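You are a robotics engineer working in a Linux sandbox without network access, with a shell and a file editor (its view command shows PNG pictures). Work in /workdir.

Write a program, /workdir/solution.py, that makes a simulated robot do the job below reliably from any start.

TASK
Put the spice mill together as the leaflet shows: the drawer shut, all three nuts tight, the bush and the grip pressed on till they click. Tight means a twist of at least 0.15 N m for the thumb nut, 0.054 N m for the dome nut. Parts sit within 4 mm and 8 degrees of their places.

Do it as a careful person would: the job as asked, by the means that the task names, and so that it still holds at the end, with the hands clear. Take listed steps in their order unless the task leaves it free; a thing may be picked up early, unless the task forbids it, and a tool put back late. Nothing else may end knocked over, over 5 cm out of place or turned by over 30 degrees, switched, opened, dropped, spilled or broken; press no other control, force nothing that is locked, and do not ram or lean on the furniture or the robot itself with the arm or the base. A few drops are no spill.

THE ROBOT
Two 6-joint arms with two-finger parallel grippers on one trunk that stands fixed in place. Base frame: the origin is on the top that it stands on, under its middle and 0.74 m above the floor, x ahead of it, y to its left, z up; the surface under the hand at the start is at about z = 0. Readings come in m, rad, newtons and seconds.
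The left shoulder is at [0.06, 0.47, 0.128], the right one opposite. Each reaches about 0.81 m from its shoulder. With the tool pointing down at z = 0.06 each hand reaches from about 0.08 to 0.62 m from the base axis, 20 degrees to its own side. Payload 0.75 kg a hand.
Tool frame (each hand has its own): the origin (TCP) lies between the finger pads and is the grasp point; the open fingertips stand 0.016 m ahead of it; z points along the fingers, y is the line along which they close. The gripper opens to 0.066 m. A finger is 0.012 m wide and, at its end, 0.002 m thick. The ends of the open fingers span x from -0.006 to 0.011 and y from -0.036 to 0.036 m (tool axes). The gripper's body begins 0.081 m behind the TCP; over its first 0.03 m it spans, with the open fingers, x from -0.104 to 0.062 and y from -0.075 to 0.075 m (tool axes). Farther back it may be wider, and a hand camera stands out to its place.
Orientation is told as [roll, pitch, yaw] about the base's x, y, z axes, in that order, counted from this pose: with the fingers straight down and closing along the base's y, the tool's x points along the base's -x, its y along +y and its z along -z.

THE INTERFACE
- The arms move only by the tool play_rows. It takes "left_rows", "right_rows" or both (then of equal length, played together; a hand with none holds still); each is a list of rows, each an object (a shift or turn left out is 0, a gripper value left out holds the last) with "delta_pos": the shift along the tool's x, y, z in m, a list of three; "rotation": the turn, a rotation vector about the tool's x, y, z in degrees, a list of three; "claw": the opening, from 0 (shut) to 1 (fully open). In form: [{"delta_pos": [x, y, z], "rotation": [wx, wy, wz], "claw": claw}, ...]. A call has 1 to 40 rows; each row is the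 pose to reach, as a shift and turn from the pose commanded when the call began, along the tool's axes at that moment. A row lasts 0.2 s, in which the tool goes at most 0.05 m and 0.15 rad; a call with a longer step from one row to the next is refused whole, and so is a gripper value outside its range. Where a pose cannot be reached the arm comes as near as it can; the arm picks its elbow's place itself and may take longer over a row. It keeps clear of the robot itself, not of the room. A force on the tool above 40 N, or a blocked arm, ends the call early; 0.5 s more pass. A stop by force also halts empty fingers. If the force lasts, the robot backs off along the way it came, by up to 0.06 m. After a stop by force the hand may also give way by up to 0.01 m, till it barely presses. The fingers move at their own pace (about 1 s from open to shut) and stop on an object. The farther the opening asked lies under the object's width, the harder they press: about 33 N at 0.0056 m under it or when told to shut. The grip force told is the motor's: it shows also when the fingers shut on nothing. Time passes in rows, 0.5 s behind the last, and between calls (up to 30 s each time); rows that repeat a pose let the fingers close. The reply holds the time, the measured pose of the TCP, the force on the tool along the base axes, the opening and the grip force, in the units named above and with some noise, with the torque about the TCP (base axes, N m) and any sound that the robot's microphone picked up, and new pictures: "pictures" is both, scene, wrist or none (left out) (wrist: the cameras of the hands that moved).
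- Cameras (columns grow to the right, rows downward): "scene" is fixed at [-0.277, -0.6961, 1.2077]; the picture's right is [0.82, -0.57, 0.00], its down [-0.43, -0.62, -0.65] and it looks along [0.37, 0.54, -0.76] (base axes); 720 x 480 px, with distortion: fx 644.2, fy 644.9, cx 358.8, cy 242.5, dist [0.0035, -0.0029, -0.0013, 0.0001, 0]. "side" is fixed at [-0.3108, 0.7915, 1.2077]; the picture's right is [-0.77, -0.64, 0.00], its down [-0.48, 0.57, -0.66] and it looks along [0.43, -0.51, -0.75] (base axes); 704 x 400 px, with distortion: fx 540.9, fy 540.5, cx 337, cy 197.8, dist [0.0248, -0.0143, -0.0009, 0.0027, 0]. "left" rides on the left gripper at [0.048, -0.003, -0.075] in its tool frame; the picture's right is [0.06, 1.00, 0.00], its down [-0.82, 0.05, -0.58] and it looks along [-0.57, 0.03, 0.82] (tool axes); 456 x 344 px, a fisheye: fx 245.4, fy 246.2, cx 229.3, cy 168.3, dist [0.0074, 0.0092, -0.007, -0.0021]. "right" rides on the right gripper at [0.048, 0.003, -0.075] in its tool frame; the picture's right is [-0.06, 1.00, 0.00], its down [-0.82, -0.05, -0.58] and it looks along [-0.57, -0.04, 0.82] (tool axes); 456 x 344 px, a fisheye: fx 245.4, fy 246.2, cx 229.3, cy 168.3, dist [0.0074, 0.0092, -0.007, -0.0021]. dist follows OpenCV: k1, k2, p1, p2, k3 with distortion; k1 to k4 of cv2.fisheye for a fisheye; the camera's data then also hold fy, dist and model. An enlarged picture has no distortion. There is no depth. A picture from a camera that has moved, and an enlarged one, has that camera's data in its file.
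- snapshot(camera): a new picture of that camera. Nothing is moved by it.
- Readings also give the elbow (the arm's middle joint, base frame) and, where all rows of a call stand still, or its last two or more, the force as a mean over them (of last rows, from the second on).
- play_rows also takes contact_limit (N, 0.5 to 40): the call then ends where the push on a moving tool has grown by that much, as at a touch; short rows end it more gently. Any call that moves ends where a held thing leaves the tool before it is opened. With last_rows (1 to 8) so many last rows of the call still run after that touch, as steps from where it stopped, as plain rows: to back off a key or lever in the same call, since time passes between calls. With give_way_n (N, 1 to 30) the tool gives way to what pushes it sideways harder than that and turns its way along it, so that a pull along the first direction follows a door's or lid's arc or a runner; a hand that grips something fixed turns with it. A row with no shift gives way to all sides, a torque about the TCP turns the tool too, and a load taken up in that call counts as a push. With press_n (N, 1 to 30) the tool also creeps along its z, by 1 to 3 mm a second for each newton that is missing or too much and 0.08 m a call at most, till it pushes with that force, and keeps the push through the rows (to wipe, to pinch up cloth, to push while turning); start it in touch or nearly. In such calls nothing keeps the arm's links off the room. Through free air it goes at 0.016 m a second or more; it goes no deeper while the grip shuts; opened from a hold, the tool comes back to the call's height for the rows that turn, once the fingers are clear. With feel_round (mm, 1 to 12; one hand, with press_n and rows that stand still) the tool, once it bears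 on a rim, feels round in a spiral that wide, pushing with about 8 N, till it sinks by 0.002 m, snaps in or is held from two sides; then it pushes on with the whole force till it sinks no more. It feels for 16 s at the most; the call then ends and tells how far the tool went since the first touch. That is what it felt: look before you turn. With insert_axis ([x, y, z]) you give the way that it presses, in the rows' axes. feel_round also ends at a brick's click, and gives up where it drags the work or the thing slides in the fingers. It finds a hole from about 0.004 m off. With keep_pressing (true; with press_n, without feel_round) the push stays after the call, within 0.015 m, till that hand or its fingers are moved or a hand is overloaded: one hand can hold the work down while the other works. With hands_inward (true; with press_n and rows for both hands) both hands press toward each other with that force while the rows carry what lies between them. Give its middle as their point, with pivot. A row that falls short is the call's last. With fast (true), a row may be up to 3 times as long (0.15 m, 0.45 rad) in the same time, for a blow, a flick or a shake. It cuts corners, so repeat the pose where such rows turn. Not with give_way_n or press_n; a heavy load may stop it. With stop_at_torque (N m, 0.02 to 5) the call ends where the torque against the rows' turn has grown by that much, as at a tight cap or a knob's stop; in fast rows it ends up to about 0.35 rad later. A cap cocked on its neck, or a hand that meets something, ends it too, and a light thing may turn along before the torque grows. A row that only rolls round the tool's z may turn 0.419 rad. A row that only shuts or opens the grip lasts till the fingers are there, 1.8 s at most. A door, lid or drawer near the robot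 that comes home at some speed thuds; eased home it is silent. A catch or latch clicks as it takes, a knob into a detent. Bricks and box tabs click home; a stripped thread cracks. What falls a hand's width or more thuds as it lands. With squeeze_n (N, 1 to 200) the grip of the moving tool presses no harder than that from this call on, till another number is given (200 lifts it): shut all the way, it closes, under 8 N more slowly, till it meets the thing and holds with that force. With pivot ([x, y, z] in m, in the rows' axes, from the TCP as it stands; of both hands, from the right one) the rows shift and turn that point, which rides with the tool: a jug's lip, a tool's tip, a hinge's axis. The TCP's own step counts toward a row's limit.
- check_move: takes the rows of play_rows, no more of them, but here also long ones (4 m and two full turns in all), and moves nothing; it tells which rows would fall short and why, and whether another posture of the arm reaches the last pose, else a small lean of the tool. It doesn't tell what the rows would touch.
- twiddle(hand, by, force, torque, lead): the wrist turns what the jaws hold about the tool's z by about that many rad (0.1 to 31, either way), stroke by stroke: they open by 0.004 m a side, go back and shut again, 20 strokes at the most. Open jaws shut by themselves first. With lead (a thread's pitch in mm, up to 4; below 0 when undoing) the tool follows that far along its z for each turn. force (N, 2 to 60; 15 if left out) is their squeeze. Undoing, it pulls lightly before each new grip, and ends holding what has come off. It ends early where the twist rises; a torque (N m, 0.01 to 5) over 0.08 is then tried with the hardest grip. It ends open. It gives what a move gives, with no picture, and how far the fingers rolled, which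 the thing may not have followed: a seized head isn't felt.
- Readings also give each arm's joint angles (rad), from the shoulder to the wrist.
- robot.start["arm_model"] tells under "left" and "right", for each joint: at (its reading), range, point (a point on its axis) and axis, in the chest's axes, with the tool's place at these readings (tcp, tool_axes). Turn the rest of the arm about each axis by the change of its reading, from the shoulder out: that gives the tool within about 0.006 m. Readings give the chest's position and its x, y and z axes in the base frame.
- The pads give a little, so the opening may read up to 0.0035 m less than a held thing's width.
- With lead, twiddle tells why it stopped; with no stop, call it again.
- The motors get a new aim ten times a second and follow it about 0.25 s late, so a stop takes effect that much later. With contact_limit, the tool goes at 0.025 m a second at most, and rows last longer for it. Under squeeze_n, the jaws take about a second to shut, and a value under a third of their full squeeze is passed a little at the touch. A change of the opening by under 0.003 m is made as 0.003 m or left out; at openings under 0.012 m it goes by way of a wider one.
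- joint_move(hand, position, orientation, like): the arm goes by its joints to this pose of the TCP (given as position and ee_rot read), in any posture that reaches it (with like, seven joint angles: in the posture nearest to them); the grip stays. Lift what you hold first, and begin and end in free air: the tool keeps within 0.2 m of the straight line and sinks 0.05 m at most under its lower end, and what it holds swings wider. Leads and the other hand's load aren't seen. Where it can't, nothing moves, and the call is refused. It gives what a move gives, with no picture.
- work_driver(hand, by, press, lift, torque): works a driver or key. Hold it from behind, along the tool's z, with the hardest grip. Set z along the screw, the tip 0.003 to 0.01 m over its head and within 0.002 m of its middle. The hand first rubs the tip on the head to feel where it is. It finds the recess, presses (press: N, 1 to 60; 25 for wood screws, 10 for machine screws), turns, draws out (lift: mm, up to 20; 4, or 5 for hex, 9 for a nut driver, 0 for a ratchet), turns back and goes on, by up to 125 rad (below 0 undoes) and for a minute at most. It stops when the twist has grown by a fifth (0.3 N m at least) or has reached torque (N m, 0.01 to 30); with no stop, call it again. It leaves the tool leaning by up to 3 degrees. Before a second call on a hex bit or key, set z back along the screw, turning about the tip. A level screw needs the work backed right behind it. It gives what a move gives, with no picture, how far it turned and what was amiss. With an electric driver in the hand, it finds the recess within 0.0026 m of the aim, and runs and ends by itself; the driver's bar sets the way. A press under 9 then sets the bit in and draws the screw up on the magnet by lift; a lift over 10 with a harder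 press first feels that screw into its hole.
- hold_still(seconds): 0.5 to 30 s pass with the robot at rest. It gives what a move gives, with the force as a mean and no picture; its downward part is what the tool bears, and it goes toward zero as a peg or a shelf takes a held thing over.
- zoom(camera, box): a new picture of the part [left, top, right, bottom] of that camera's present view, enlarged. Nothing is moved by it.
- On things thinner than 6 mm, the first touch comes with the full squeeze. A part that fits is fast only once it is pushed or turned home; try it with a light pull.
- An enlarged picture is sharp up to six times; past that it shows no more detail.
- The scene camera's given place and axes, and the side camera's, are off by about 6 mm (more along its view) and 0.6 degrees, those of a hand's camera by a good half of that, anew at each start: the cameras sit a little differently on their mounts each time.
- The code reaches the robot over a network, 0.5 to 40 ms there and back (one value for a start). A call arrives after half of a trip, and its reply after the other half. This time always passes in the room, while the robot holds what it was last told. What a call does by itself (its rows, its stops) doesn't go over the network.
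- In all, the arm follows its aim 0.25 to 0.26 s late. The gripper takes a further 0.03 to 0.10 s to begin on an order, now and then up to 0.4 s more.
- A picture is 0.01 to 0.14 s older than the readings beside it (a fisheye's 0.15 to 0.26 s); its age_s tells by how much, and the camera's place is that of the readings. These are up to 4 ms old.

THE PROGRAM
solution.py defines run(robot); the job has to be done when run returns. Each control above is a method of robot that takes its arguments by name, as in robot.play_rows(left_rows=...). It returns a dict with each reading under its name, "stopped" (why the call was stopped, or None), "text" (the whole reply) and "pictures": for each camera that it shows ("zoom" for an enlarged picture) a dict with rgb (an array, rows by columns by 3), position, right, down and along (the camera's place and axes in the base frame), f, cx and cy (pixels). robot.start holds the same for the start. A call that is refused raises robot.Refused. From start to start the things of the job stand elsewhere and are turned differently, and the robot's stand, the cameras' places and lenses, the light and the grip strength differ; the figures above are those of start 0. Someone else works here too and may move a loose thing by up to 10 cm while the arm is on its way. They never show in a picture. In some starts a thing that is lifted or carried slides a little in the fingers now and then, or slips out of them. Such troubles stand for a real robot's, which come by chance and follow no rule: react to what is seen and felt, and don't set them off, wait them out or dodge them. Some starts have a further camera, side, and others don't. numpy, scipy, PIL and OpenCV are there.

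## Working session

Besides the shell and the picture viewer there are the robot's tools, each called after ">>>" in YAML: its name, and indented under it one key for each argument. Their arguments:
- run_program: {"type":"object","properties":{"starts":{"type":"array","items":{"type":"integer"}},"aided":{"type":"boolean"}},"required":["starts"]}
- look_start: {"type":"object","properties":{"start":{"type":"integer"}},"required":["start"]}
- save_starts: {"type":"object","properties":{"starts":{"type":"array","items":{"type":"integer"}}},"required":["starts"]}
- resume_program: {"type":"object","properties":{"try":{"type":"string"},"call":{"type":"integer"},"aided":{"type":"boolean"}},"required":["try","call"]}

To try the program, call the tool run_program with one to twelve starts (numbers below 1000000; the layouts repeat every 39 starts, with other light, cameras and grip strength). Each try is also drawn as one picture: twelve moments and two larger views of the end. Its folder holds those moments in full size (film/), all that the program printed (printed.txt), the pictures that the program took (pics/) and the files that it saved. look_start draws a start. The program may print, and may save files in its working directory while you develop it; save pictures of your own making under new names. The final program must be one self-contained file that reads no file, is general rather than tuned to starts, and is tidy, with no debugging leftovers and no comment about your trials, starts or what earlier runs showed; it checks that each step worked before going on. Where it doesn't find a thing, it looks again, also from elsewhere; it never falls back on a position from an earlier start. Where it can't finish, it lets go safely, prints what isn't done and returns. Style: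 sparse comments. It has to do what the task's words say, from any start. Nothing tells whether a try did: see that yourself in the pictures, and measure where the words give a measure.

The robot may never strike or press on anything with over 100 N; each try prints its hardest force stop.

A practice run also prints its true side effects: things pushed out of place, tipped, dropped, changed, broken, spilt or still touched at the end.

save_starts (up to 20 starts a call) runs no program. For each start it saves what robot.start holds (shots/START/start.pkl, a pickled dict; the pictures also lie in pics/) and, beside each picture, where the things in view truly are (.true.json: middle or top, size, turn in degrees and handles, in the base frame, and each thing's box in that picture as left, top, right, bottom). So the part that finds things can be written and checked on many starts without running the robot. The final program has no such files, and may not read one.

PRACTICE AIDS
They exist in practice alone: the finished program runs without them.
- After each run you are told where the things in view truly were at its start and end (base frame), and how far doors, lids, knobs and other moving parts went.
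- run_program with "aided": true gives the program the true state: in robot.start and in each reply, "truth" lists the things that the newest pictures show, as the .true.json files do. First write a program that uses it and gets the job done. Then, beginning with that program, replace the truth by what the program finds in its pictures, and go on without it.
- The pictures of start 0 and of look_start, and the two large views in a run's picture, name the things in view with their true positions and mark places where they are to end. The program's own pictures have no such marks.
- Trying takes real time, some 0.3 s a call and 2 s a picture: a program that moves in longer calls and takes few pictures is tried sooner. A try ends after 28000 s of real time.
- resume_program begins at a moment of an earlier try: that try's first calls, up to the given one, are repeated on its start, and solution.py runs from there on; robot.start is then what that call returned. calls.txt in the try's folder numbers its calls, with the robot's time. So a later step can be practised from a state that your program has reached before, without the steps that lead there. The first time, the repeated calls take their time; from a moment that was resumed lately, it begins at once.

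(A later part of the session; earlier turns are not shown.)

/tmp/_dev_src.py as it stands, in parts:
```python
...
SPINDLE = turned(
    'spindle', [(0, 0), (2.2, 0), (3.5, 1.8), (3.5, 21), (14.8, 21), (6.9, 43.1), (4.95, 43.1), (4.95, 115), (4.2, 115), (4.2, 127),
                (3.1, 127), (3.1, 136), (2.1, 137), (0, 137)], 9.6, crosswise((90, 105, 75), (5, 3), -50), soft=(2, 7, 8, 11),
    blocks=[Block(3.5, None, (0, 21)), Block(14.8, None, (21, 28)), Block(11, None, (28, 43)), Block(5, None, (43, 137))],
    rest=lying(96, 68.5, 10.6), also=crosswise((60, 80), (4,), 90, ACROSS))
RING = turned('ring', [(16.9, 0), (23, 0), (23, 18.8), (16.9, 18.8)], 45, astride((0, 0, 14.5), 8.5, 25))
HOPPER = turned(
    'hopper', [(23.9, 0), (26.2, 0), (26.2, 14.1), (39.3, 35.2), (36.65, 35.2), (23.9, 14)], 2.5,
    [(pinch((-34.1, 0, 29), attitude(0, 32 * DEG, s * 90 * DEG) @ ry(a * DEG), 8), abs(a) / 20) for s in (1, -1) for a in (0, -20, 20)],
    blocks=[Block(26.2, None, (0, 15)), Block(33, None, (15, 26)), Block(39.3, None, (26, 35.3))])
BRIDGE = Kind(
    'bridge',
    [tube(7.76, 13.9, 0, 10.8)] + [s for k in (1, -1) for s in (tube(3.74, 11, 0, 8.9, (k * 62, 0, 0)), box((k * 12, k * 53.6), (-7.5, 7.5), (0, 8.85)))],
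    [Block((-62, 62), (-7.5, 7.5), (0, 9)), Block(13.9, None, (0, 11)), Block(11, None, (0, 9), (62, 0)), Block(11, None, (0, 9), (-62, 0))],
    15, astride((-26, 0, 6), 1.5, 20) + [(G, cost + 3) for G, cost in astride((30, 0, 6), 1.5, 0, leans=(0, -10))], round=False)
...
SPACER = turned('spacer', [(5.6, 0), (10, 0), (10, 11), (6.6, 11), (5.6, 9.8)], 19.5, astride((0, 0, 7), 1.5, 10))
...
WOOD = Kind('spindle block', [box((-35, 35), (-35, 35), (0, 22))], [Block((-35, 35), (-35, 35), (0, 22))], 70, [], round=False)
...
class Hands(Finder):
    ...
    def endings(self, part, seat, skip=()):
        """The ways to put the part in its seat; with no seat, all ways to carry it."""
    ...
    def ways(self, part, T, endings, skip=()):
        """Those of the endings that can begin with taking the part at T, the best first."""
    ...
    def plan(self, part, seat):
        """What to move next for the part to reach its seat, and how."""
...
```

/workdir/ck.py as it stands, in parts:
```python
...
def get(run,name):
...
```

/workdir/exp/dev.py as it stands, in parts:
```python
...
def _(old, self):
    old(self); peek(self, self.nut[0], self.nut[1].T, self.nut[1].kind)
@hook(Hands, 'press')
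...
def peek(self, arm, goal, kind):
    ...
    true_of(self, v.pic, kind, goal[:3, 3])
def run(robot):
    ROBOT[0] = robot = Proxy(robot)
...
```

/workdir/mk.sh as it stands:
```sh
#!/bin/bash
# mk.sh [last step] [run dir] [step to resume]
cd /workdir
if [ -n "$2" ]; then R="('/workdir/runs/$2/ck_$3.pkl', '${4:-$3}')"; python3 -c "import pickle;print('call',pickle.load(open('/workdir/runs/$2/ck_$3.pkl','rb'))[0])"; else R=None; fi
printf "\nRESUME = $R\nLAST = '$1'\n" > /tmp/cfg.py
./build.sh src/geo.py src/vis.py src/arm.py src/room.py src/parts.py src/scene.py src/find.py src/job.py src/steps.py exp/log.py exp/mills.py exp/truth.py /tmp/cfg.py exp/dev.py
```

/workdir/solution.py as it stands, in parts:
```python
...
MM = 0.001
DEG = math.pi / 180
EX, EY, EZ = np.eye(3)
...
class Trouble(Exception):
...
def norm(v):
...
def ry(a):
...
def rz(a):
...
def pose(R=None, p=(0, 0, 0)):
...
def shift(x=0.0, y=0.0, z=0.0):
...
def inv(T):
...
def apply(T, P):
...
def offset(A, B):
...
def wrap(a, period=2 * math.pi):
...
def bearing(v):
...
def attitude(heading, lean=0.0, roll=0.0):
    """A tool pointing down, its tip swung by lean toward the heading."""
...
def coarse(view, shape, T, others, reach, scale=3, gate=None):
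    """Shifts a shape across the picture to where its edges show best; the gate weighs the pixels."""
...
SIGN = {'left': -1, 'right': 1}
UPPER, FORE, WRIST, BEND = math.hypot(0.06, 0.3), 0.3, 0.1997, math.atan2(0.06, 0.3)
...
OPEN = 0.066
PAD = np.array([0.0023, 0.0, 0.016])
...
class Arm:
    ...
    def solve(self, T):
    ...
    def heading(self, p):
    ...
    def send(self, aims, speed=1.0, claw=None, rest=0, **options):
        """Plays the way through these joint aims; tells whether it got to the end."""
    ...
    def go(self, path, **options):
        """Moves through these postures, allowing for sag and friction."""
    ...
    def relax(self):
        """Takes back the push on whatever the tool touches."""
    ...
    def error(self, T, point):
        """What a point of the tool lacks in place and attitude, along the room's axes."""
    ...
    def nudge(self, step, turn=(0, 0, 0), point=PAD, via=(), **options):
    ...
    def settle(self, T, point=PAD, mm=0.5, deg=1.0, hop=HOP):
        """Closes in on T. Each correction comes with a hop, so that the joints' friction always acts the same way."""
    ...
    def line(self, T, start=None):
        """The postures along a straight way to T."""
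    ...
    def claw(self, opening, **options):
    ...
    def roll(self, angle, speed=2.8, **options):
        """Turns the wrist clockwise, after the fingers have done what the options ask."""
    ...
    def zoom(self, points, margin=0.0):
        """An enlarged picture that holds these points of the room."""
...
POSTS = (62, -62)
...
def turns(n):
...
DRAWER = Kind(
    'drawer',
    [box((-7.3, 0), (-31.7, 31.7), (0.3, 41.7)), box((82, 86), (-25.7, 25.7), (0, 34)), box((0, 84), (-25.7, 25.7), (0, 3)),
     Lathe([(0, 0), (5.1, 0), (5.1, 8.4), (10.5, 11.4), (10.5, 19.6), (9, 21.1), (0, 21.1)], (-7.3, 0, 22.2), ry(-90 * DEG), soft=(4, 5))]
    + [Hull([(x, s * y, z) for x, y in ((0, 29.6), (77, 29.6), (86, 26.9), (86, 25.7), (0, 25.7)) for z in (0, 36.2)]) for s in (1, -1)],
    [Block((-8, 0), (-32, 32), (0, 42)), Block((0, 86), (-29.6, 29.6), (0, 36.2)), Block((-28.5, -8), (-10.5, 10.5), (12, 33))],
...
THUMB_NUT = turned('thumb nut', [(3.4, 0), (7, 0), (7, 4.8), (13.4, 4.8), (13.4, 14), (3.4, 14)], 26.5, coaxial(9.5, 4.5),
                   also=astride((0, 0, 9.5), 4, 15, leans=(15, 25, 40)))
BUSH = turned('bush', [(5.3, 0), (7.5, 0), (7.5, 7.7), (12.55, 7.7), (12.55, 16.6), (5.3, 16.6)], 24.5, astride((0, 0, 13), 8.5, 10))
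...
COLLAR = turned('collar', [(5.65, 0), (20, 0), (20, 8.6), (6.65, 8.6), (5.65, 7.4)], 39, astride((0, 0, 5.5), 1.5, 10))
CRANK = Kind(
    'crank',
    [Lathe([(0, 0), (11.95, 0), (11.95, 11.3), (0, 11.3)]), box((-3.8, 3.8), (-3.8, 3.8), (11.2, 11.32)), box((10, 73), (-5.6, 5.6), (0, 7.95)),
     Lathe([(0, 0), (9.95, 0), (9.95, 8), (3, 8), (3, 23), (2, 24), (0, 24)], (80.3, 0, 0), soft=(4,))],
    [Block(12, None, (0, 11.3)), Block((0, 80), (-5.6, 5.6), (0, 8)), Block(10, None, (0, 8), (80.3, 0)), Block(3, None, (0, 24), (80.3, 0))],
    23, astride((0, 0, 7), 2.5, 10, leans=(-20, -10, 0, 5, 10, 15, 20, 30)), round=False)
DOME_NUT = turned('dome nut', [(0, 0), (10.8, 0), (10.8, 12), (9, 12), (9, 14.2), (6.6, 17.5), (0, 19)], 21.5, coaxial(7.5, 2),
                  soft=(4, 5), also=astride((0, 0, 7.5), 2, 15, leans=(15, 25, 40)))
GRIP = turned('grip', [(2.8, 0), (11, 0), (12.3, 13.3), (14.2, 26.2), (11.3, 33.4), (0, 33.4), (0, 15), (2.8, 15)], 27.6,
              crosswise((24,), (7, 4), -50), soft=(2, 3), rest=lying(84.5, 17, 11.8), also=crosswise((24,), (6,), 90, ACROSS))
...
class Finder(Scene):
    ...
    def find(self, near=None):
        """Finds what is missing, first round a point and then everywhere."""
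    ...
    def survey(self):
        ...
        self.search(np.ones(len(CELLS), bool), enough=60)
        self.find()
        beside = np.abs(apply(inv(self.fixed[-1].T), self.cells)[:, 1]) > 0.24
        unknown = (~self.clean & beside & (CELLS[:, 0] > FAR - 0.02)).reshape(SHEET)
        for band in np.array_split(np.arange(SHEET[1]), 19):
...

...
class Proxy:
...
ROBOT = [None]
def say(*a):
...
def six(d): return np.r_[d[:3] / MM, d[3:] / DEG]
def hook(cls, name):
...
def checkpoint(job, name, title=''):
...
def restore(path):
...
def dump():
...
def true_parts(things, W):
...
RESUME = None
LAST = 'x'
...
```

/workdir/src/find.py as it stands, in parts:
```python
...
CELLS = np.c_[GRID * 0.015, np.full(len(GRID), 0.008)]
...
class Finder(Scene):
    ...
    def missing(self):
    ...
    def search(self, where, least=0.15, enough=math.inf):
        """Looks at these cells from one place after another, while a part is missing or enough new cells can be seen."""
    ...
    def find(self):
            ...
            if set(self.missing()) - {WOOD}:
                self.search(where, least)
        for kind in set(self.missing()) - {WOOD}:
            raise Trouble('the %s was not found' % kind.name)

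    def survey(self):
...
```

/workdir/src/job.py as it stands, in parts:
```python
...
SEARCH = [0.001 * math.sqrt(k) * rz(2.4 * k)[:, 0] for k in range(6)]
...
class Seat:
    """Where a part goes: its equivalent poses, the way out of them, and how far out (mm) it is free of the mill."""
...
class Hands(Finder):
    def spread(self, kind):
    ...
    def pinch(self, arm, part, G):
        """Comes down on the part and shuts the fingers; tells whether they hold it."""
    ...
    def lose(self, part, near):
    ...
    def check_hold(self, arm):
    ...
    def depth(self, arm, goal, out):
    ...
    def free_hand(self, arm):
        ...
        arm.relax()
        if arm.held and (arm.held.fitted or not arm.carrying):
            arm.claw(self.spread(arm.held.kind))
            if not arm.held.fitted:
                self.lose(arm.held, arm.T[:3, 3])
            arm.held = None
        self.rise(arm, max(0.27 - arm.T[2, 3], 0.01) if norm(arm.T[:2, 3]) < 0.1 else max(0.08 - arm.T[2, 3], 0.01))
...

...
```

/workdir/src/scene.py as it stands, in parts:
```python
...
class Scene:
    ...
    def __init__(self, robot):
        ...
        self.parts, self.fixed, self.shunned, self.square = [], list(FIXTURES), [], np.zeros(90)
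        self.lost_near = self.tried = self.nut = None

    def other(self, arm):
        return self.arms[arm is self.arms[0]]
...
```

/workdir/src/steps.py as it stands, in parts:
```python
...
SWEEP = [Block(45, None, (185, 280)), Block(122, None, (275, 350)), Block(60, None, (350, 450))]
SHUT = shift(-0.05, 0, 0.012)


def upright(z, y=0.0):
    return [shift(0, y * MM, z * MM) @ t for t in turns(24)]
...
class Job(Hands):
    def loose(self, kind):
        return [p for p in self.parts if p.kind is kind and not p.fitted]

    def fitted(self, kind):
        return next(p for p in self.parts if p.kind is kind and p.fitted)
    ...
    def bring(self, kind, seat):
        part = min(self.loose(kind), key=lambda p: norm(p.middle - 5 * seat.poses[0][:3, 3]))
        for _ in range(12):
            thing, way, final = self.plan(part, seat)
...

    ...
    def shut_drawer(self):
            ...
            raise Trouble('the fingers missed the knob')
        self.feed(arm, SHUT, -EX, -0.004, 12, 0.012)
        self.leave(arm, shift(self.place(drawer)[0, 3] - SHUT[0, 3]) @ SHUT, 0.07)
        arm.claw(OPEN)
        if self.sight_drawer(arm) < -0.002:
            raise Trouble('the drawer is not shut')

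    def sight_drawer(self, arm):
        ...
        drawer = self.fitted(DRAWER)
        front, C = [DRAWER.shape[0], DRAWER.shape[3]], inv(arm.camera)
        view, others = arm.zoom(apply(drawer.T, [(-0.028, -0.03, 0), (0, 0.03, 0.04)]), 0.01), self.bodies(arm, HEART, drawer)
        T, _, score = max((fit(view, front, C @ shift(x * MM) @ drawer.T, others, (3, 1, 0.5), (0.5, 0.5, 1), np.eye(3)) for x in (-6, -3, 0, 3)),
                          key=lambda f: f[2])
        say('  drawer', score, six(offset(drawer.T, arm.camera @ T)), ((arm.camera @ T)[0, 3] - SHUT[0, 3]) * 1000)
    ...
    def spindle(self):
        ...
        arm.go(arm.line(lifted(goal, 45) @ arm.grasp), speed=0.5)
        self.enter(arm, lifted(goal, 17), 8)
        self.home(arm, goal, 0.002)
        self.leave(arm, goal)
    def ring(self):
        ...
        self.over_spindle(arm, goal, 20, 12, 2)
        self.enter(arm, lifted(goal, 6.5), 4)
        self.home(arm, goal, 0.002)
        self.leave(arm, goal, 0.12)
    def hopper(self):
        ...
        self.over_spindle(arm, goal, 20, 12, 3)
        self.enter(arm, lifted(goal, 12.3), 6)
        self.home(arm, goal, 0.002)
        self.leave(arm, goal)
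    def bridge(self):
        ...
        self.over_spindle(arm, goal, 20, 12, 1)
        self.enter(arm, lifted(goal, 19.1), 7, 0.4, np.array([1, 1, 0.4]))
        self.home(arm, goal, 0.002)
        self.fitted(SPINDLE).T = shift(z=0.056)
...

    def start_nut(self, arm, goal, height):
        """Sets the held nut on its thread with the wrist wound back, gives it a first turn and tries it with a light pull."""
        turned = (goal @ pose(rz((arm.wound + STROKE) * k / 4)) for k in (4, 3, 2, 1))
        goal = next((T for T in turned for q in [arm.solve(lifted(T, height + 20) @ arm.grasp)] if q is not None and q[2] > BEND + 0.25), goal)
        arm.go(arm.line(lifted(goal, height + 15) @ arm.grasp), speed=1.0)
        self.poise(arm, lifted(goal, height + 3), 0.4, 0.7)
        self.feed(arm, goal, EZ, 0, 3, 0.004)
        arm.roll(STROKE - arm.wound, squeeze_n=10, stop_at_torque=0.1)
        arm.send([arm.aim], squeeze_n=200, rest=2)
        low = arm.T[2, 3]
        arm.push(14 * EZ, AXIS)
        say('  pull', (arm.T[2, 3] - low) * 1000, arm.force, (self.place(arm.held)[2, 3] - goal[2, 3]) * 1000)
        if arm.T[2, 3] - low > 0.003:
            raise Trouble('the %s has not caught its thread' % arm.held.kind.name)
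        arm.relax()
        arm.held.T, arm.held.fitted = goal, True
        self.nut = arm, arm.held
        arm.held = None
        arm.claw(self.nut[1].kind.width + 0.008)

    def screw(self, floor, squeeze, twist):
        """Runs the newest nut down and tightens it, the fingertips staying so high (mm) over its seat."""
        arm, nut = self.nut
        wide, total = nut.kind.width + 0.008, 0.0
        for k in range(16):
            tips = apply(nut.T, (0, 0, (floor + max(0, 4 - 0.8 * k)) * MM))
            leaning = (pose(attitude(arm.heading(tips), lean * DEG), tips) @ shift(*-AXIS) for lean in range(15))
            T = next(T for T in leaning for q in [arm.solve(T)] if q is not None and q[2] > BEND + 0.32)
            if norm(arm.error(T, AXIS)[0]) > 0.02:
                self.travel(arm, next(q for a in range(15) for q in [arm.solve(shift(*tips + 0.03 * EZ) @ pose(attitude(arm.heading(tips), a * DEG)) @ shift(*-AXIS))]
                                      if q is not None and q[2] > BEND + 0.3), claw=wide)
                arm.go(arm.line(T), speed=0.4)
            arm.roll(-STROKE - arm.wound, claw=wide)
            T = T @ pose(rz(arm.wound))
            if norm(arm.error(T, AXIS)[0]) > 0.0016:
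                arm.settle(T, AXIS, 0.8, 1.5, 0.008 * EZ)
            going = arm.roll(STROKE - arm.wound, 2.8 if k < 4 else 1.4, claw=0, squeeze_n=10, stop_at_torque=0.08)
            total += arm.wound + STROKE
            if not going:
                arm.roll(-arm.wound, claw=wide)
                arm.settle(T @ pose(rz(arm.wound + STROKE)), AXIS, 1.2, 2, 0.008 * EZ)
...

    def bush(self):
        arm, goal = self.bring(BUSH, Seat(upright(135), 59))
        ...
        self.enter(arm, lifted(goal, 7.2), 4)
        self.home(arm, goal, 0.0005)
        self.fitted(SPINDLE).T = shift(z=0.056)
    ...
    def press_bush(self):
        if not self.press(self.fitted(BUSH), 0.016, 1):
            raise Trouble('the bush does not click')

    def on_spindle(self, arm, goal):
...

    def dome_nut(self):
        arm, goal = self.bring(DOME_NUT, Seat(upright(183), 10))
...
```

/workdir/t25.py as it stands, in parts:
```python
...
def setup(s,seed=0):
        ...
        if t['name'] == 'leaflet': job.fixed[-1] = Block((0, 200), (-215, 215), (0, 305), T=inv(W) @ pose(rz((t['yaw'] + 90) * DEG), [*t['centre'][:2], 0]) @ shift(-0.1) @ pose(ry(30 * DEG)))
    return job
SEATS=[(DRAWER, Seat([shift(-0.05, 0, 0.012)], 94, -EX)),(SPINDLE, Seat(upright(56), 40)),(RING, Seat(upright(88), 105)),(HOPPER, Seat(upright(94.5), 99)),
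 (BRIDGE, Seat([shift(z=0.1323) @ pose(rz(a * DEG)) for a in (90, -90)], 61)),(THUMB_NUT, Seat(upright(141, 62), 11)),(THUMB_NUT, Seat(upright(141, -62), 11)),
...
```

View /workdir/v/a.png

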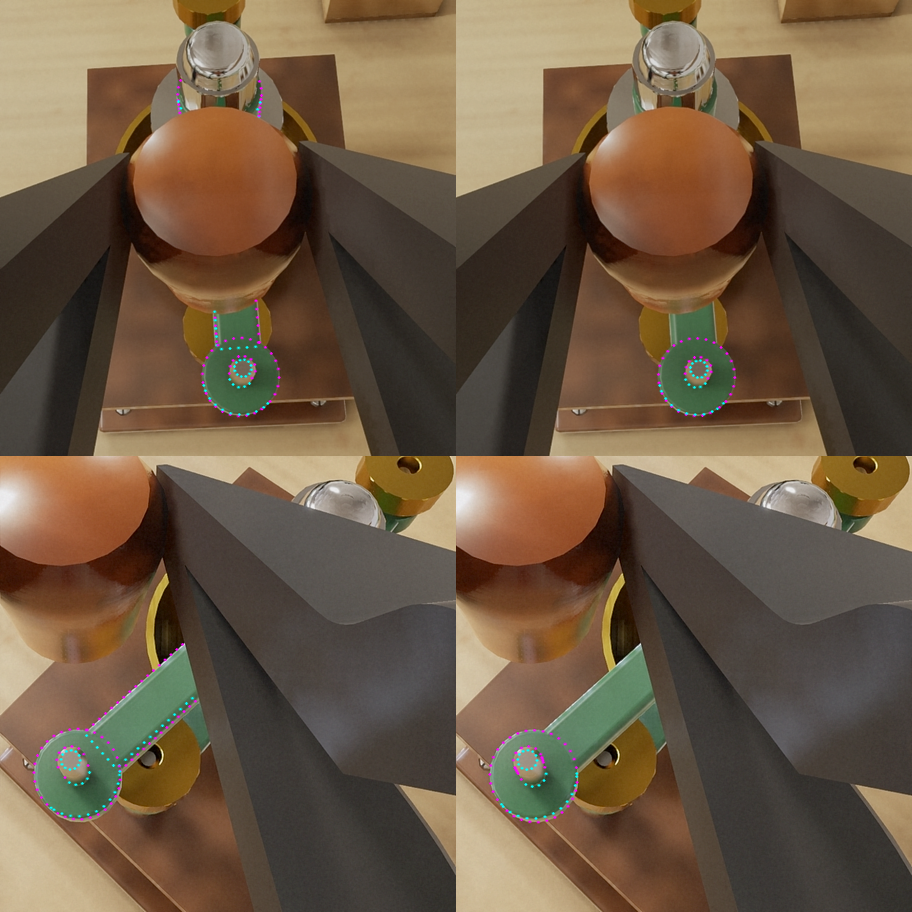

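```bash
cd /workdir; python3 - <<'EOF'
def sub(path, old, new, n=1):
    s = open(path).read()
    assert s.count(old) >= 1, (path, old)
    assert n == 0 or s.count(old) == n, (path, old, s.count(old))
    open(path, 'w').write(s.replace(old, new))
sub('src/job.py', """        if arm.held and (arm.held.fitted or not arm.carrying):
            arm.claw(self.spread(arm.held.kind))
            if not arm.held.fitted:
                self.lose(arm.held, arm.T[:3, 3])
""", """        if not arm.carrying or arm.held.fitted:
            arm.claw(arm.opening + 0.01)
            if arm.held and not arm.held.fitted:
                self.lose(arm.held, arm.T[:3, 3])
""")
p = 'src/steps.py'
sub(p, """    def loose(self, kind):
        return [p for p in self.parts if p.kind is kind and not p.fitted]

""", "")
sub(p, """        part = min(self.loose(kind), key=lambda p: norm(p.middle - 5 * seat.poses[0][:3, 3]))
""", """        self.find()
        part = min(self.loose(kind), key=lambda p: norm(p.middle - 5 * seat.poses[0][:3, 3]))
""")
sub(p, """        self.feed(arm, SHUT, -EX, -0.004, 12, 0.012)
""", """        self.tried = drawer.T @ G
        self.feed(arm, SHUT, -EX, -0.004, 12 + 6 * min(self.failures, 3), 0.012)
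""")
sub(p, """        arm.claw(OPEN)
        if self.sight_drawer(arm) < -0.002:
            raise Trouble""", """        arm.claw(OPEN)
        drawer.T = shift(self.sight_drawer(arm)) @ SHUT
        if drawer.T[0, 3] < SHUT[0, 3] - 0.002:
            raise Trouble""")
sub(p, """        front, C = [DRAWER.shape[0], DRAWER.shape[3]], inv(arm.camera)
        view, others = arm.zoom(apply(drawer.T, [(-0.028, -0.03, 0), (0, 0.03, 0.04)]), 0.01), self.bodies(arm, HEART, drawer)
""", """        view, others = arm.zoom(apply(drawer.T, [(-0.028, -0.03, 0), (0, 0.03, 0.04)]), 0.01), self.bodies(arm, HEART, drawer)
        front, C = [DRAWER.shape[0], DRAWER.shape[3]], inv(arm.camera)
""")
sub(p, """        self.enter(arm, lifted(goal, 17), 8)
        self.home(arm, goal, 0.002)""", """        self.enter(arm, lifted(goal, 17), 8)
        self.home(arm, goal, 5, 6)""")
sub(p, """        self.enter(arm, lifted(goal, 6.5), 4)
        self.home(arm, goal, 0.002)""", """        self.enter(arm, lifted(goal, 6.5), 4)
        self.home(arm, goal, 2)""")
sub(p, """        self.enter(arm, lifted(goal, 12.3), 6)
        self.home(arm, goal, 0.002)""", """        self.enter(arm, lifted(goal, 12.3), 6)
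        self.home(arm, goal, 2, 4)""")
sub(p, """np.array([1, 1, 0.4]))
        self.home(arm, goal, 0.002)""", """np.array([1, 1, 0.4]))
        self.home(arm, goal, 2)""")
sub(p, "self.home(arm, goal, 0.0005)", "self.home(arm, goal, 0.5)")
sub(p, """        if not self.press(self.fitted(BUSH), 0.016, 1):
            raise Trouble('the bush does not click')
""", """        self.press(self.fitted(BUSH), 0.016, 1)
""")
s = open(p).read()
a, b = s.index("    def start_nut("), s.index("    def bush(self)")
s = s[:a] + '''    def start_nut(self, arm, goal, height):
        """Sets the held nut on its thread with the wrist wound back, and gives it a first turn."""
        for k, aside in enumerate(SEARCH):
            if k:
                arm.send([arm.aim], squeeze_n=200, rest=2)
                arm.nudge(0.015 * EZ, speed=0.4)
                self.check_hold(arm)
            yaw = bearing(self.place(arm.held)[:3, 0])
            for share in np.linspace(1, 0, 9):
                T = pose(rz(yaw + (arm.wound + STROKE) * share), goal[:3, 3] + aside)
                q = arm.solve(lifted(T, height + 12) @ arm.grasp)
                if q is not None and q[2] > BEND + 0.25 and SIGN[arm.side] * q[5] < arm.wound + 0.5:
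                    break
            if q is None or not arm.go([q], speed=0.8) or not self.poise(arm, lifted(T, height + 3), 0.4, 0.7):
                break
            self.feed(arm, T, EZ, 0, 3, 0.004)
            arm.roll(STROKE - arm.wound, squeeze_n=10, stop_at_torque=0.1)
            say('  caught', self.depth(arm, goal, EZ) * 1000)
            if self.depth(arm, goal, EZ) < (height - 1.2) * MM:
                arm.relax()
                arm.held.T, arm.held.fitted = goal, True
                self.nut, arm.held, arm.carrying = (arm, arm.held), None, None
                return
        arm.send([arm.aim], squeeze_n=200, rest=2)
        raise Trouble('the %s does not catch its thread' % arm.held.kind.name)

    def over_nut(self, arm, nut, height):
        """The tool's pose with the fingertips so high (mm) over the nut's seat, as upright as the arm's reach allows."""
        tips = apply(nut.T, (0, 0, height * MM))
        for lean in range(20):
            T = pose(attitude(arm.heading(tips), lean * DEG), tips) @ shift(*-AXIS)
            q = arm.solve(T)
            if q is not None and q[2] > BEND + 0.32:
                return T
        raise Trouble('the %s is out of reach' % nut.kind.name)

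    def screw(self, floor, squeeze, twist):
        """Runs the newest nut down and tightens it, the fingertips staying so high (mm) over its seat."""
        arm, nut = self.nut
        wide, total = nut.kind.width + 0.008, 0.0
        for k in range(16):
            T = self.over_nut(arm, nut, floor + max(0, 4 - 0.8 * k))
            if norm(arm.error(T, AXIS)[0]) > 0.02:
                self.travel(arm, arm.solve(self.over_nut(arm, nut, 40)), claw=wide)
                arm.go(arm.line(T), speed=0.4)
            arm.roll(-STROKE - arm.wound, claw=wide)
            T = T @ pose(rz(arm.wound))
            if norm(arm.error(T, AXIS)[0]) > 0.0016:
                arm.settle(T, AXIS, 0.8, 1.5, 0.008 * EZ)
            going = arm.roll(STROKE - arm.wound, 2.8 if k < 4 else 1.4, claw=0, squeeze_n=10, stop_at_torque=0.08)
            total += arm.wound + STROKE
            if arm.opening < nut.kind.width / 2:
                self.nut = None
                self.lose(nut, HEART)
                raise Trouble('the %s has come off' % nut.kind.name)
            if not going:
                arm.roll(-arm.wound, claw=wide)
                arm.settle(T @ pose(rz(arm.wound + STROKE)), AXIS, 1.2, 2, 0.008 * EZ)
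                if not arm.roll(1.0, 0.35, claw=0, squeeze_n=squeeze, stop_at_torque=twist) and 'torque' in arm.stopped:
                    say('  tight after', total / 2 / math.pi, arm.stopped)
                    return
        raise Trouble('the %s does not get tight' % nut.kind.name)

    def let_go(self):
        arm, nut = self.nut
        arm.relax()
        arm.claw(nut.kind.width + 0.008)
        self.rise(arm, 0.06)
        self.nut = None

    def thumb_nut(self):
        if not self.nut:
            y = min(POSTS, key=lambda y: sum(p.T[1, 3] * y > 0 for p in self.parts if p.kind is THUMB_NUT and p.fitted))
            arm, goal = self.bring(THUMB_NUT, Seat(upright(140.4, y), 12))
            self.start_nut(arm, self.sight_frame(arm, goal[:3, 3]) @ goal, 11)
        self.screw(4.6, 30, 0.25)
        self.let_go()

''' + s[b:]
a = s.index("    def dome_nut(self)")
s = s[:a] + '''    def sight_crank(self, arm):
        """Finds where the crank points, first near where it did and then all round."""
        crank = self.fitted(CRANK)
        for span in (12, 180, 12):
            near = span < 180
            view = arm.zoom(apply(crank.T, crank.kind.points), 0.01) if near else arm.zoom([crank.T[:3, 3]], 0.1)
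            C, others, ahead = inv(arm.camera), self.bodies(arm, HEART, crank), bearing(crank.T[:3, 0])
            guesses = [pose(rz(ahead + a * DEG) @ ry(2 * DEG), (0, 0, 0.171)) for a in range(-span, span + 1, 3)]
            guesses.sort(key=lambda T: -coarse(view, CRANK.shape, C @ T, others, 10 if near else 6)[1])
            T, _, score = max((fit(view, CRANK.shape, C @ T, others, (1.5, 1.5, 1), (1, 2, 5), T[:3, :3], 4) for T in guesses[:3]),
                              key=lambda f: f[2])
            say('  pin', score, six(offset(crank.T, arm.camera @ T)), math.degrees(bearing((arm.camera @ T)[:3, 0])))
            if score > 0.15:
                crank.T = arm.camera @ T
                if near:
                    return
        raise Trouble('the crank is not to be seen')

    def dome_nut(self):
        if self.nut:
            arm = self.nut[0]
            self.travel(arm, arm.solve(self.over_nut(*self.nut, 60)), claw=OPEN)
            self.sight_crank(arm)
        else:
            arm, goal = self.bring(DOME_NUT, Seat(upright(183), 10))
            goal = self.on_spindle(arm, goal)
        helper, crank = self.other(arm), self.fitted(CRANK)
        rest = self.bar_crank(helper)
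        if not self.nut:
            self.start_nut(arm, goal, 10)
        self.screw(2, 12, 0.1)
        crank.T = at(pose(rz(rest)), crank.T[:3, 3])
        helper.go(helper.line(helper.T @ shift(z=-0.04)), speed=0.5)
        self.park(helper)
        self.wind(arm, (rest - AWAY) % (2 * math.pi))
        crank.T = at(pose(rz(AWAY)), crank.T[:3, 3])
        self.let_go()

    def grip(self):
        crank = self.fitted(CRANK)
        arm, goal = self.bring(GRIP, Seat([shift(*apply(crank.T, PIN)) @ t for t in turns(24)], 17))
        self.sight_crank(arm)
        if norm(apply(crank.T, PIN) - goal[:3, 3]) > 0.03:
            raise Trouble('the crank has turned')
        goal = at(goal, apply(crank.T, PIN))
        self.enter(arm, lifted(goal, 16), 8, 0.4, 1.5)
        self.home(arm, lifted(goal, 1), 0)
        self.leave(arm, self.place(arm.held))

    def press_grip(self):
        self.press(self.fitted(GRIP), 0, 5)

    def press_collar(self):
        """Pressing the grip can lever the bush out of its click; the collar passes a push on to it."""
        if self.heard('snap') - self.heard('pop') < 2:
            self.press(self.fitted(COLLAR), 0.032, 1)

    def aim_crank(self):
        """Sets the crank as the leaflet shows it, by shutting the fingers gently round the grip where that should be."""
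        grip, crank = self.fitted(GRIP), self.fitted(CRANK)
        for _ in range(24):
            now = bearing(grip.T[:3, 3])
            a = now + np.clip(wrap(AWAY - now), -10 * DEG, 10 * DEG)
            goal, blocks = pose(rz(a - now)) @ grip.T, self.obstacles([grip])
            tools = [pinch(goal[:3, 3] / MM + 24 * EZ, attitude(a + math.pi + swing * DEG, lean * DEG), 5)
                     for swing in (0, -20, 20, 180) for lean in range(0, 41, 5)]
            cost, arm, T = min(((self.cost(arm, [T, lifted(T, 45)], OPEN, blocks) + 3 * T[2, 2], arm, T) for arm in self.arms for T in tools), key=first)
            if cost == math.inf:
                raise Trouble('no way to turn the crank')
            self.park(self.other(arm))
            self.travel(arm, arm.solve(lifted(T, 45)), claw=OPEN)
            self.sight_fitted(arm, grip, 10)
            crank.T = pose(rz(bearing(grip.T[:3, 3]) - bearing(crank.T[:3, 0]))) @ crank.T
            say('  aim', math.degrees(bearing(grip.T[:3, 3])))
            if abs(wrap(AWAY - bearing(grip.T[:3, 3]))) < 1.5 * DEG:
                return
            if abs(wrap(a - bearing(grip.T[:3, 3]))) < 11 * DEG:
                arm.go(arm.line(T), speed=0.5)
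                arm.settle(T, PAD, 1, 2)
                arm.claw(0, squeeze_n=5)
                arm.claw(OPEN)
                self.rise(arm, 0.05)
                grip.T = goal
        raise Trouble('the crank does not stay as the leaflet shows it')

    STEPS = ['settle_in', 'survey', 'drawer', 'shut_drawer', 'spindle', 'ring', 'hopper', 'bridge', 'thumb_nut', 'thumb_nut',
             'bush', 'press_bush', 'spacer', 'collar', 'crank', 'dome_nut', 'grip', 'press_grip', 'press_collar', 'aim_crank']

    def attempt(self, step):
        for self.failures in range(8):
            try:
                return step()
            except Exception as trouble:
                say('TROUBLE', trouble if isinstance(trouble, Trouble) else traceback.format_exc()[-900:])
                reason = trouble
            if self.tried is not None:
                self.shunned, self.tried = self.shunned + [self.tried], None
            self.free_hands()
        raise Trouble(reason)
'''
s = s.replace("SHUT = shift(-0.05, 0, 0.012)\n", "SHUT = shift(-0.05, 0, 0.012)\nPIN = (0.0803, 0, 0.008)\nAWAY = -math.pi / 2\n")
open(p, 'w').write(s)
sub('src/scene.py', "        self.lost_near = self.tried = self.nut = None\n", "        self.lost_near = self.tried = self.nut = None\n        self.failures = 0\n")
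s = open('exp/dev.py').read()
a = s.index("def run(robot):")
s = s[:a] + '''@hook(Scene, 'settle_in')
def _(old, job):
    old(job)
    m = inv(job.origin)[:3, 3]; job.W = shift(round((m[0] - 0.035) / 0.05) * 0.05 + 0.035, round(m[1] / 0.05) * 0.05)
    say('mill', job.W[:2, 3], six(offset(job.W, inv(job.origin))), [max(a.misfits) for a in job.arms])
@hook(Finder, 'survey')
def _(old, job):
    old(job)
    for p in true_parts(ROBOT[0].start.get('truth') or [], job.W):
        d = min([norm(p.middle - q.middle) for q in job.parts if q.kind is p.kind] or [1])
        if d > 0.006: say('MISPLACED', p.kind.name, d)
def run(robot):
    ROBOT[0] = robot = Proxy(robot)
    try:
        job, begin = (restore(RESUME[0]), int(RESUME[1])) if RESUME else (Job(robot), 0)
        for i, name in list(enumerate(Job.STEPS))[begin:]:
            if i: checkpoint(job, '%d' % i, name)
            job.attempt(getattr(job, name))
            if name == LAST: break
        for arm in job.arms: job.park(arm)
        checkpoint(job, 'end', 'DONE')
    except Exception:
        say('FAILED', traceback.format_exc()[-700:])
    dump()
'''
s = s.replace("""    old(self); peek(self, self.nut[0], self.nut[1].T, self.nut[1].kind)""", """    arm, nut = self.nut; old(self); peek(self, arm, nut.T, nut.kind)""")
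open('exp/dev.py', 'w').write(s)
EOF
./mk.sh x; python3 -m pyflakes solution.py 2>/dev/null | head; cat ck.py; sed -n 1,12p t44.py
```

```text
"""from ck import * ; job = get('018_start2','left_nut')"""
from dev import *
import types, io
g=load('src/geo.py','src/vis.py','src/arm.py','src/room.py','src/parts.py','src/scene.py','src/find.py','src/job.py','src/steps.py')
globals().update({k:v for k,v in g.items() if k!='__name__'})
m=types.ModuleType('sol'); m.__dict__.update(g); sys.modules['sol']=m
np.set_printoptions(linewidth=200,suppress=True,precision=2)
class Up(pickle.Unpickler):
    def persistent_load(self,i): return [None,*KINDS,*FRAME_BLOCKS,*FIXTURES][i]
def get(run,name):
    n,blob=pickle.load(open('/workdir/runs/%s/ck_%s.pkl'%(run,name),'rb'))
    return Up(io.BytesIO(blob)).load()
from ov import *
def lag(e):
    q=e['read']+e['zero']; load=weight(e['side'],q)
    A=fk(e['side'],e['sent']+e['zero']+SAG*load); B=fk(e['side'],q)
    return (A[:3,3]-B[:3,3])*1000, np.degrees(rotvec(A[:3,:3]@B[:3,:3].T))
r=sys.argv[1]; L=log(r); calls={e['n']:e for e in L if e['tag']=='call'}
last={}
for e in L:
    if e['tag']=='move':
        d,w=lag(e)
        if len(sys.argv)>2:
            if int(sys.argv[2])<=e['n']<=int(sys.argv[3]): print(e['n'],e['side'][0],d,w,e['f'],(e['read']/DEG).round(),e['T'][:3,3]*1000)
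```

```bash
cd /workdir; python3 - <<'EOF'
def sub(path, old, new, n=1):
    s = open(path).read()
    assert s.count(old) == n, (path, old, s.count(old))
    open(path, 'w').write(s.replace(old, new))
sub('src/find.py', """                self.search(where, least)
        for kind in set(self.missing()) - {WOOD}:
            raise Trouble('the %s was not found' % kind.name)
""", """                self.search(where, least)
""")
sub('src/steps.py', """        self.find()
        part =""", """        self.find()
        if not self.loose(kind):
            raise Trouble('the %s was not found' % kind.name)
        part =""")
s = open('t25.py').read()
a = s.index('SEATS=')
s = s[:a].replace("    return job\n", "    job.cells=apply(job.origin,CELLS); job.clean=np.ones(len(CELLS),bool)\n    return job\n") + '''SEATS=[(DRAWER, Seat([shift(-0.033) @ SHUT], 61, -EX)),(SPINDLE, Seat(upright(56), 40)),(RING, Seat(upright(88), 105)),(HOPPER, Seat(upright(94.5), 99)),
 (BRIDGE, Seat([shift(z=0.1323) @ pose(rz(a * DEG)) for a in (90, -90)], 61)),(THUMB_NUT, Seat(upright(140.4, 62), 12)),(THUMB_NUT, Seat(upright(140.4, -62), 12)),
 (BUSH,Seat(upright(135),59)),(SPACER,Seat(upright(151),43)),(COLLAR,Seat(upright(162),32)),(CRANK,Seat([shift(z=0.171)@pose(rz(a*DEG)) for a in (-120,-30,60,150)],23)),(DOME_NUT,Seat(upright(183),10)),
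 (GRIP,Seat(upright(177,-80.5),17))]
def one(s):
    job=setup(s); out=[]; t0=time.process_time()
    for kind,seat in SEATS:
        part=min(job.loose(kind), key=lambda p: norm(p.middle - 5 * seat.poses[0][:3, 3])); txt=kind.name[:2]
        try:
            for k in range(6):
                p,w,final=job.plan(part,seat); p.T=w.goal
                txt+=':%s%s%.0f'%('' if p is part else '['+p.kind.name[:3]+']',w.arm.side[0].upper(),w.cost)
                if final: break
        except Trouble as e: txt+=':FAIL'; part.T=seat.poses[0]
        part.fitted=True; out.append(txt)
        if kind is DRAWER: part.T=SHUT
        if kind is DOME_NUT: job.fitted(CRANK).T=shift(z=0.171)@pose(rz(AWAY))
    grip=job.fitted(GRIP); a=AWAY; goal=grip.T; blocks=job.obstacles([grip])
    tools = [pinch(goal[:3, 3] / MM + 24 * EZ, attitude(a + math.pi + swing * DEG, lean * DEG), 5) for swing in (0, -20, 20, 180) for lean in range(0, 41, 5)]
    out.append('aim %.1f'%(3+min(job.cost(arm, [T, lifted(T, 45)], OPEN, blocks) + 3 * T[2, 2] for arm in job.arms for T in tools)))
    return '%d %.0fs '%(s,time.process_time()-t0)+' '.join(out)
if __name__=='__main__':
    with mp.Pool(2) as P:
        for r in P.imap(one,[int(a) for a in sys.argv[1:]] or range(39)): print(r,flush=True)
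'''
open('t25.py','w').write(s)
EOF
./mk.sh x; OMP_NUM_THREADS=1 timeout 560 python3 t25.py
```

```text
0 17s dr:[rin]L2:L0 sp:L3 ri:L0 ho:L0 br:L1 th:R2:L0 th:R0 bu:L1 sp:R1 co:L1 cr:R1 do:R6 gr:R3 aim 0.0
1 10s dr:L1 sp:L4 ri:L0 ho:L0 br:L2 th:R0:L0 th:R0 bu:R1 sp:R1 co:L1 cr:R3 do:R7 gr:FAIL aim 0.1
2 16s dr:L0 sp:L2 ri:FAIL ho:L2 br:L0 th:L2:L0 th:L3 bu:L1 sp:L0 co:FAIL cr:L2 do:R0:L0 gr:FAIL aim 0.0
3 16s dr:[col]L0:L0 sp:R16 ri:L0 ho:L0 br:L0 th:R0:L0 th:R0 bu:L1 sp:R1 co:L1 cr:FAIL do:R7 gr:FAIL aim 0.0
4 12s dr:[bus]L0:L1 sp:L3 ri:L0 ho:L0 br:L0 th:L0 th:R0 bu:R1 sp:R1 co:R1 cr:R1 do:R6 gr:R1 aim 0.0
5 15s dr:FAIL sp:L3 ri:L0 ho:L0 br:L1 th:R0:L0 th:R1 bu:FAIL sp:L1 co:R2 cr:FAIL do:R0:L0 gr:R3 aim 0.1
6 10s dr:L0 sp:L4 ri:L0 ho:L0 br:L0 th:R1:L0 th:R0 bu:R1 sp:L1 co:FAIL cr:R2 do:R7 gr:R3 aim 0.1
7 14s dr:[thu]L0:L3 sp:L3:L1 ri:R0 ho:L0 br:L4 th:R5 th:R0 bu:R0 sp:R0 co:R0 cr:FAIL do:R0 gr:R1 aim 0.0
8 9s dr:L0 sp:R8 ri:L0 ho:L0 br:L1 th:L3 th:R1:L1 bu:L1 sp:L0 co:L2 cr:L2 do:FAIL gr:R2 aim 0.3
9 11s dr:R0 sp:L3 ri:L5 ho:L0 br:FAIL th:L5 th:R0 bu:FAIL sp:R1 co:R1 cr:R1 do:R7 gr:R6 aim 0.0
10 19s dr:[rin]R1:L2 sp:L7:R2 ri:L0 ho:L0 br:L1 th:L4 th:L4 bu:FAIL sp:R4 co:R4 cr:L3 do:R0:L0 gr:R5 aim 0.3
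11 16s dr:L2 sp:FAIL ri:FAIL ho:R0 br:L1 th:R0:L0 th:R0 bu:L1 sp:R3 co:FAIL cr:R1 do:R6 gr:R1 aim 0.0
12 9s dr:R1 sp:L3 ri:R0 ho:R0 br:R0 th:R4:R0 th:R0 bu:R0 sp:R0 co:R0 cr:FAIL do:R5:R0 gr:R2 aim 0.0
13 12s dr:R0 sp:L2 ri:L0 ho:L0 br:L1 th:R0:L0 th:R0 bu:L3 sp:FAIL co:R1 cr:R1 do:R6 gr:R1 aim 0.0
14 16s dr:[thu]L0:L0 sp:L2:L2 ri:L0 ho:L0 br:L0 th:L0 th:R2 bu:L1 sp:R2 co:R2 cr:FAIL do:R0:L0 gr:R2 aim 0.1
15 11s dr:L0 sp:L4 ri:L0 ho:L0 br:L0 th:FAIL th:R0 bu:R1 sp:R1 co:R1 cr:R1 do:R7 gr:L1 aim 0.0
16 15s dr:L0 sp:R5 ri:L0 ho:L0 br:L0 th:FAIL th:R0 bu:FAIL sp:FAIL co:R1 cr:R5:R1 do:FAIL gr:R3:R1 aim 0.0
17 17s dr:L0 sp:R4:R2 ri:FAIL ho:L0 br:L2 th:L0 th:FAIL bu:R2 sp:R2 co:R2 cr:R2 do:L3 gr:R2 aim 0.1
18 20s dr:R1 sp:FAIL ri:L2 ho:L0 br:L4 th:FAIL th:FAIL bu:R0 sp:R0 co:R0 cr:R2 do:R1 gr:R1 aim 0.0
19 9s dr:L0 sp:L5 ri:L0 ho:L0 br:L2 th:L1 th:R0 bu:R0 sp:R0 co:R0 cr:FAIL do:R0 gr:R3 aim 0.0
20 13s dr:L2 sp:L4:L2 ri:L0 ho:L0 br:L0 th:L0 th:L0 bu:L3 sp:L0 co:L0 cr:R1:L0 do:R0:L0 gr:R1 aim 0.1
21 12s dr:L4 sp:L5:L2 ri:L0 ho:L0 br:L1 th:FAIL th:L5 bu:R3 sp:R4 co:L0 cr:L1 do:FAIL gr:R5 aim 0.3
22 7s dr:R0 sp:L1 ri:R0 ho:L0 br:L4 th:R2 th:R0 bu:R2 sp:R0 co:R0 cr:R0 do:R0 gr:R5 aim 0.0
23 12s dr:L3 sp:R4 ri:FAIL ho:L1 br:R0 th:R2 th:R0 bu:R0 sp:R0 co:R0 cr:R0 do:R0 gr:FAIL aim 0.0
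24 17s dr:[dom]R0:L3 sp:FAIL ri:L3 ho:L1 br:L5 th:R3 th:R0 bu:L4 sp:R0 co:R0 cr:FAIL do:R0 gr:FAIL aim 0.0
25 18s dr:[rin]L2:FAIL sp:R2 ri:L0 ho:L0 br:L1 th:L0 th:R0 bu:R0 sp:R0 co:R0 cr:R0 do:FAIL gr:FAIL aim 0.0
26 15s dr:[thu]L0:L3 sp:R2 ri:L0 ho:L1 br:FAIL th:L0 th:L0 bu:L4 sp:L0 co:L0 cr:R5 do:L0 gr:R4 aim 0.3
27 16s dr:[thu]R0:L3:R1 sp:FAIL ri:R0 ho:L1:R1 br:R0 th:R0 th:R0 bu:R0 sp:R0 co:R0 cr:R1 do:R0 gr:R1 aim 0.0
28 13s dr:L0 sp:L2 ri:L0 ho:FAIL br:L0 th:R0:L0 th:R1:L1 bu:L0 sp:R3 co:L4 cr:R0:L0 do:L4 gr:L1 aim 0.4
29 11s dr:R0 sp:L1:R1 ri:L0 ho:L0 br:L0 th:R0:L0 th:R0 bu:L1 sp:R1 co:FAIL cr:R2 do:FAIL gr:R1 aim 0.0
30 9s dr:L0 sp:L1 ri:L0 ho:L0 br:L0 th:L0 th:L2 bu:R4 sp:L0 co:R4 cr:R2:L0 do:R0:L0 gr:R1 aim 0.3
31 15s dr:R1 sp:R6:L1 ri:R0 ho:R0 br:L3 th:L1:R1 th:R0 bu:FAIL sp:R0 co:R0 cr:R0 do:R3 gr:R2 aim 0.0
32 16s dr:L0 sp:L7:R2 ri:R0 ho:L0 br:R0 th:R0:L0 th:R0 bu:L4 sp:FAIL co:R1 cr:R2 do:R6 gr:R2 aim 0.0
33 19s dr:[thu]L0:L3 sp:FAIL ri:L0 ho:L0 br:L1 th:L0 th:R1:L1 bu:R4 sp:L1 co:R4 cr:R0:L0 do:FAIL gr:R2 aim 0.3
34 17s dr:[rin]R1:L2 sp:L2 ri:R0 ho:L0 br:R4 th:R0 th:R0 bu:R0 sp:FAIL co:R0 cr:R2 do:FAIL gr:R1 aim 0.0
35 13s dr:L0 sp:L2 ri:L0 ho:L2 br:L2 th:L0 th:R2:L0 bu:L0 sp:L2 co:L0 cr:R2:L0 do:R0:L0 gr:FAIL aim 0.0
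36 17s dr:[rin]L1:R0 sp:L6:R1 ri:R0 ho:R0 br:L4 th:R0 th:R0 bu:R0 sp:R0 co:FAIL cr:R1 do:R0 gr:R1 aim 0.0
37 10s dr:[spi]R2:L2 sp:R2 ri:L0 ho:L0 br:L1 th:L0 th:R0 bu:R0 sp:R0 co:R0 cr:FAIL do:R0 gr:R2 aim 0.0
38 20s dr:[cra]L1:L0 sp:R1:L1 ri:L0 ho:R2 br:FAIL th:FAIL th:R1:L1 bu:L0 sp:R4 co:R4 cr:L0 do:R0:L0 gr:R1 aim 0.3
```

```bash
cd /workdir; cat > t46.py <<'EOF'
from t25 import *
job=setup(2)
for p in job.parts: print(p.kind.name,p.middle*1000)
part=job.loose(RING)[0]; seat=SEATS[2][1]
e=job.endings(part,seat); print(len(e),[round(w.cost,1) for w in e])
print(len(job.ways(part,part.T,e)), len(job.ways(part,part.T,job.endings(part,None))))
EOF
OMP_NUM_THREADS=1 python3 t46.py; diff old/src_ctx5a/room.py src/room.py
```

```text
drawer [-214.98   39.05   21.  ]
spindle [-114.   185.    10.6]
ring [138.  295.    9.4]
hopper [110.    61.    17.65]
bridge [ -8.  263.    5.5]
spacer [  -1.  -170.     5.5]
collar [ 145.  -180.     4.3]
crank [-154.89 -143.89   12.  ]
thumb nut [-84.  81.   7.]
thumb nut [ 78. -97.   7.]
bush [  66.  -202.     8.3]
dome nut [-126.  -399.     9.5]
grip [   4.82 -105.24   11.77]
spindle block [110. 200.  11.]
8 [np.float64(0.0), np.float64(0.5), np.float64(0.7), np.float64(1.0), np.float64(1.5), np.float64(1.9), np.float64(2.0), np.float64(2.5)]
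0 0
16c16
<                 + [(50, 0, -84, 15), (32, 0, -96, 10), (-86, 0, -116, 31), (-45, 0, -130, 20)]
---
>                 + [(50, 0, -84, 15), (32, 0, -96, 10), (-86, 0, -116, 35), (-45, 0, -130, 20)]
```

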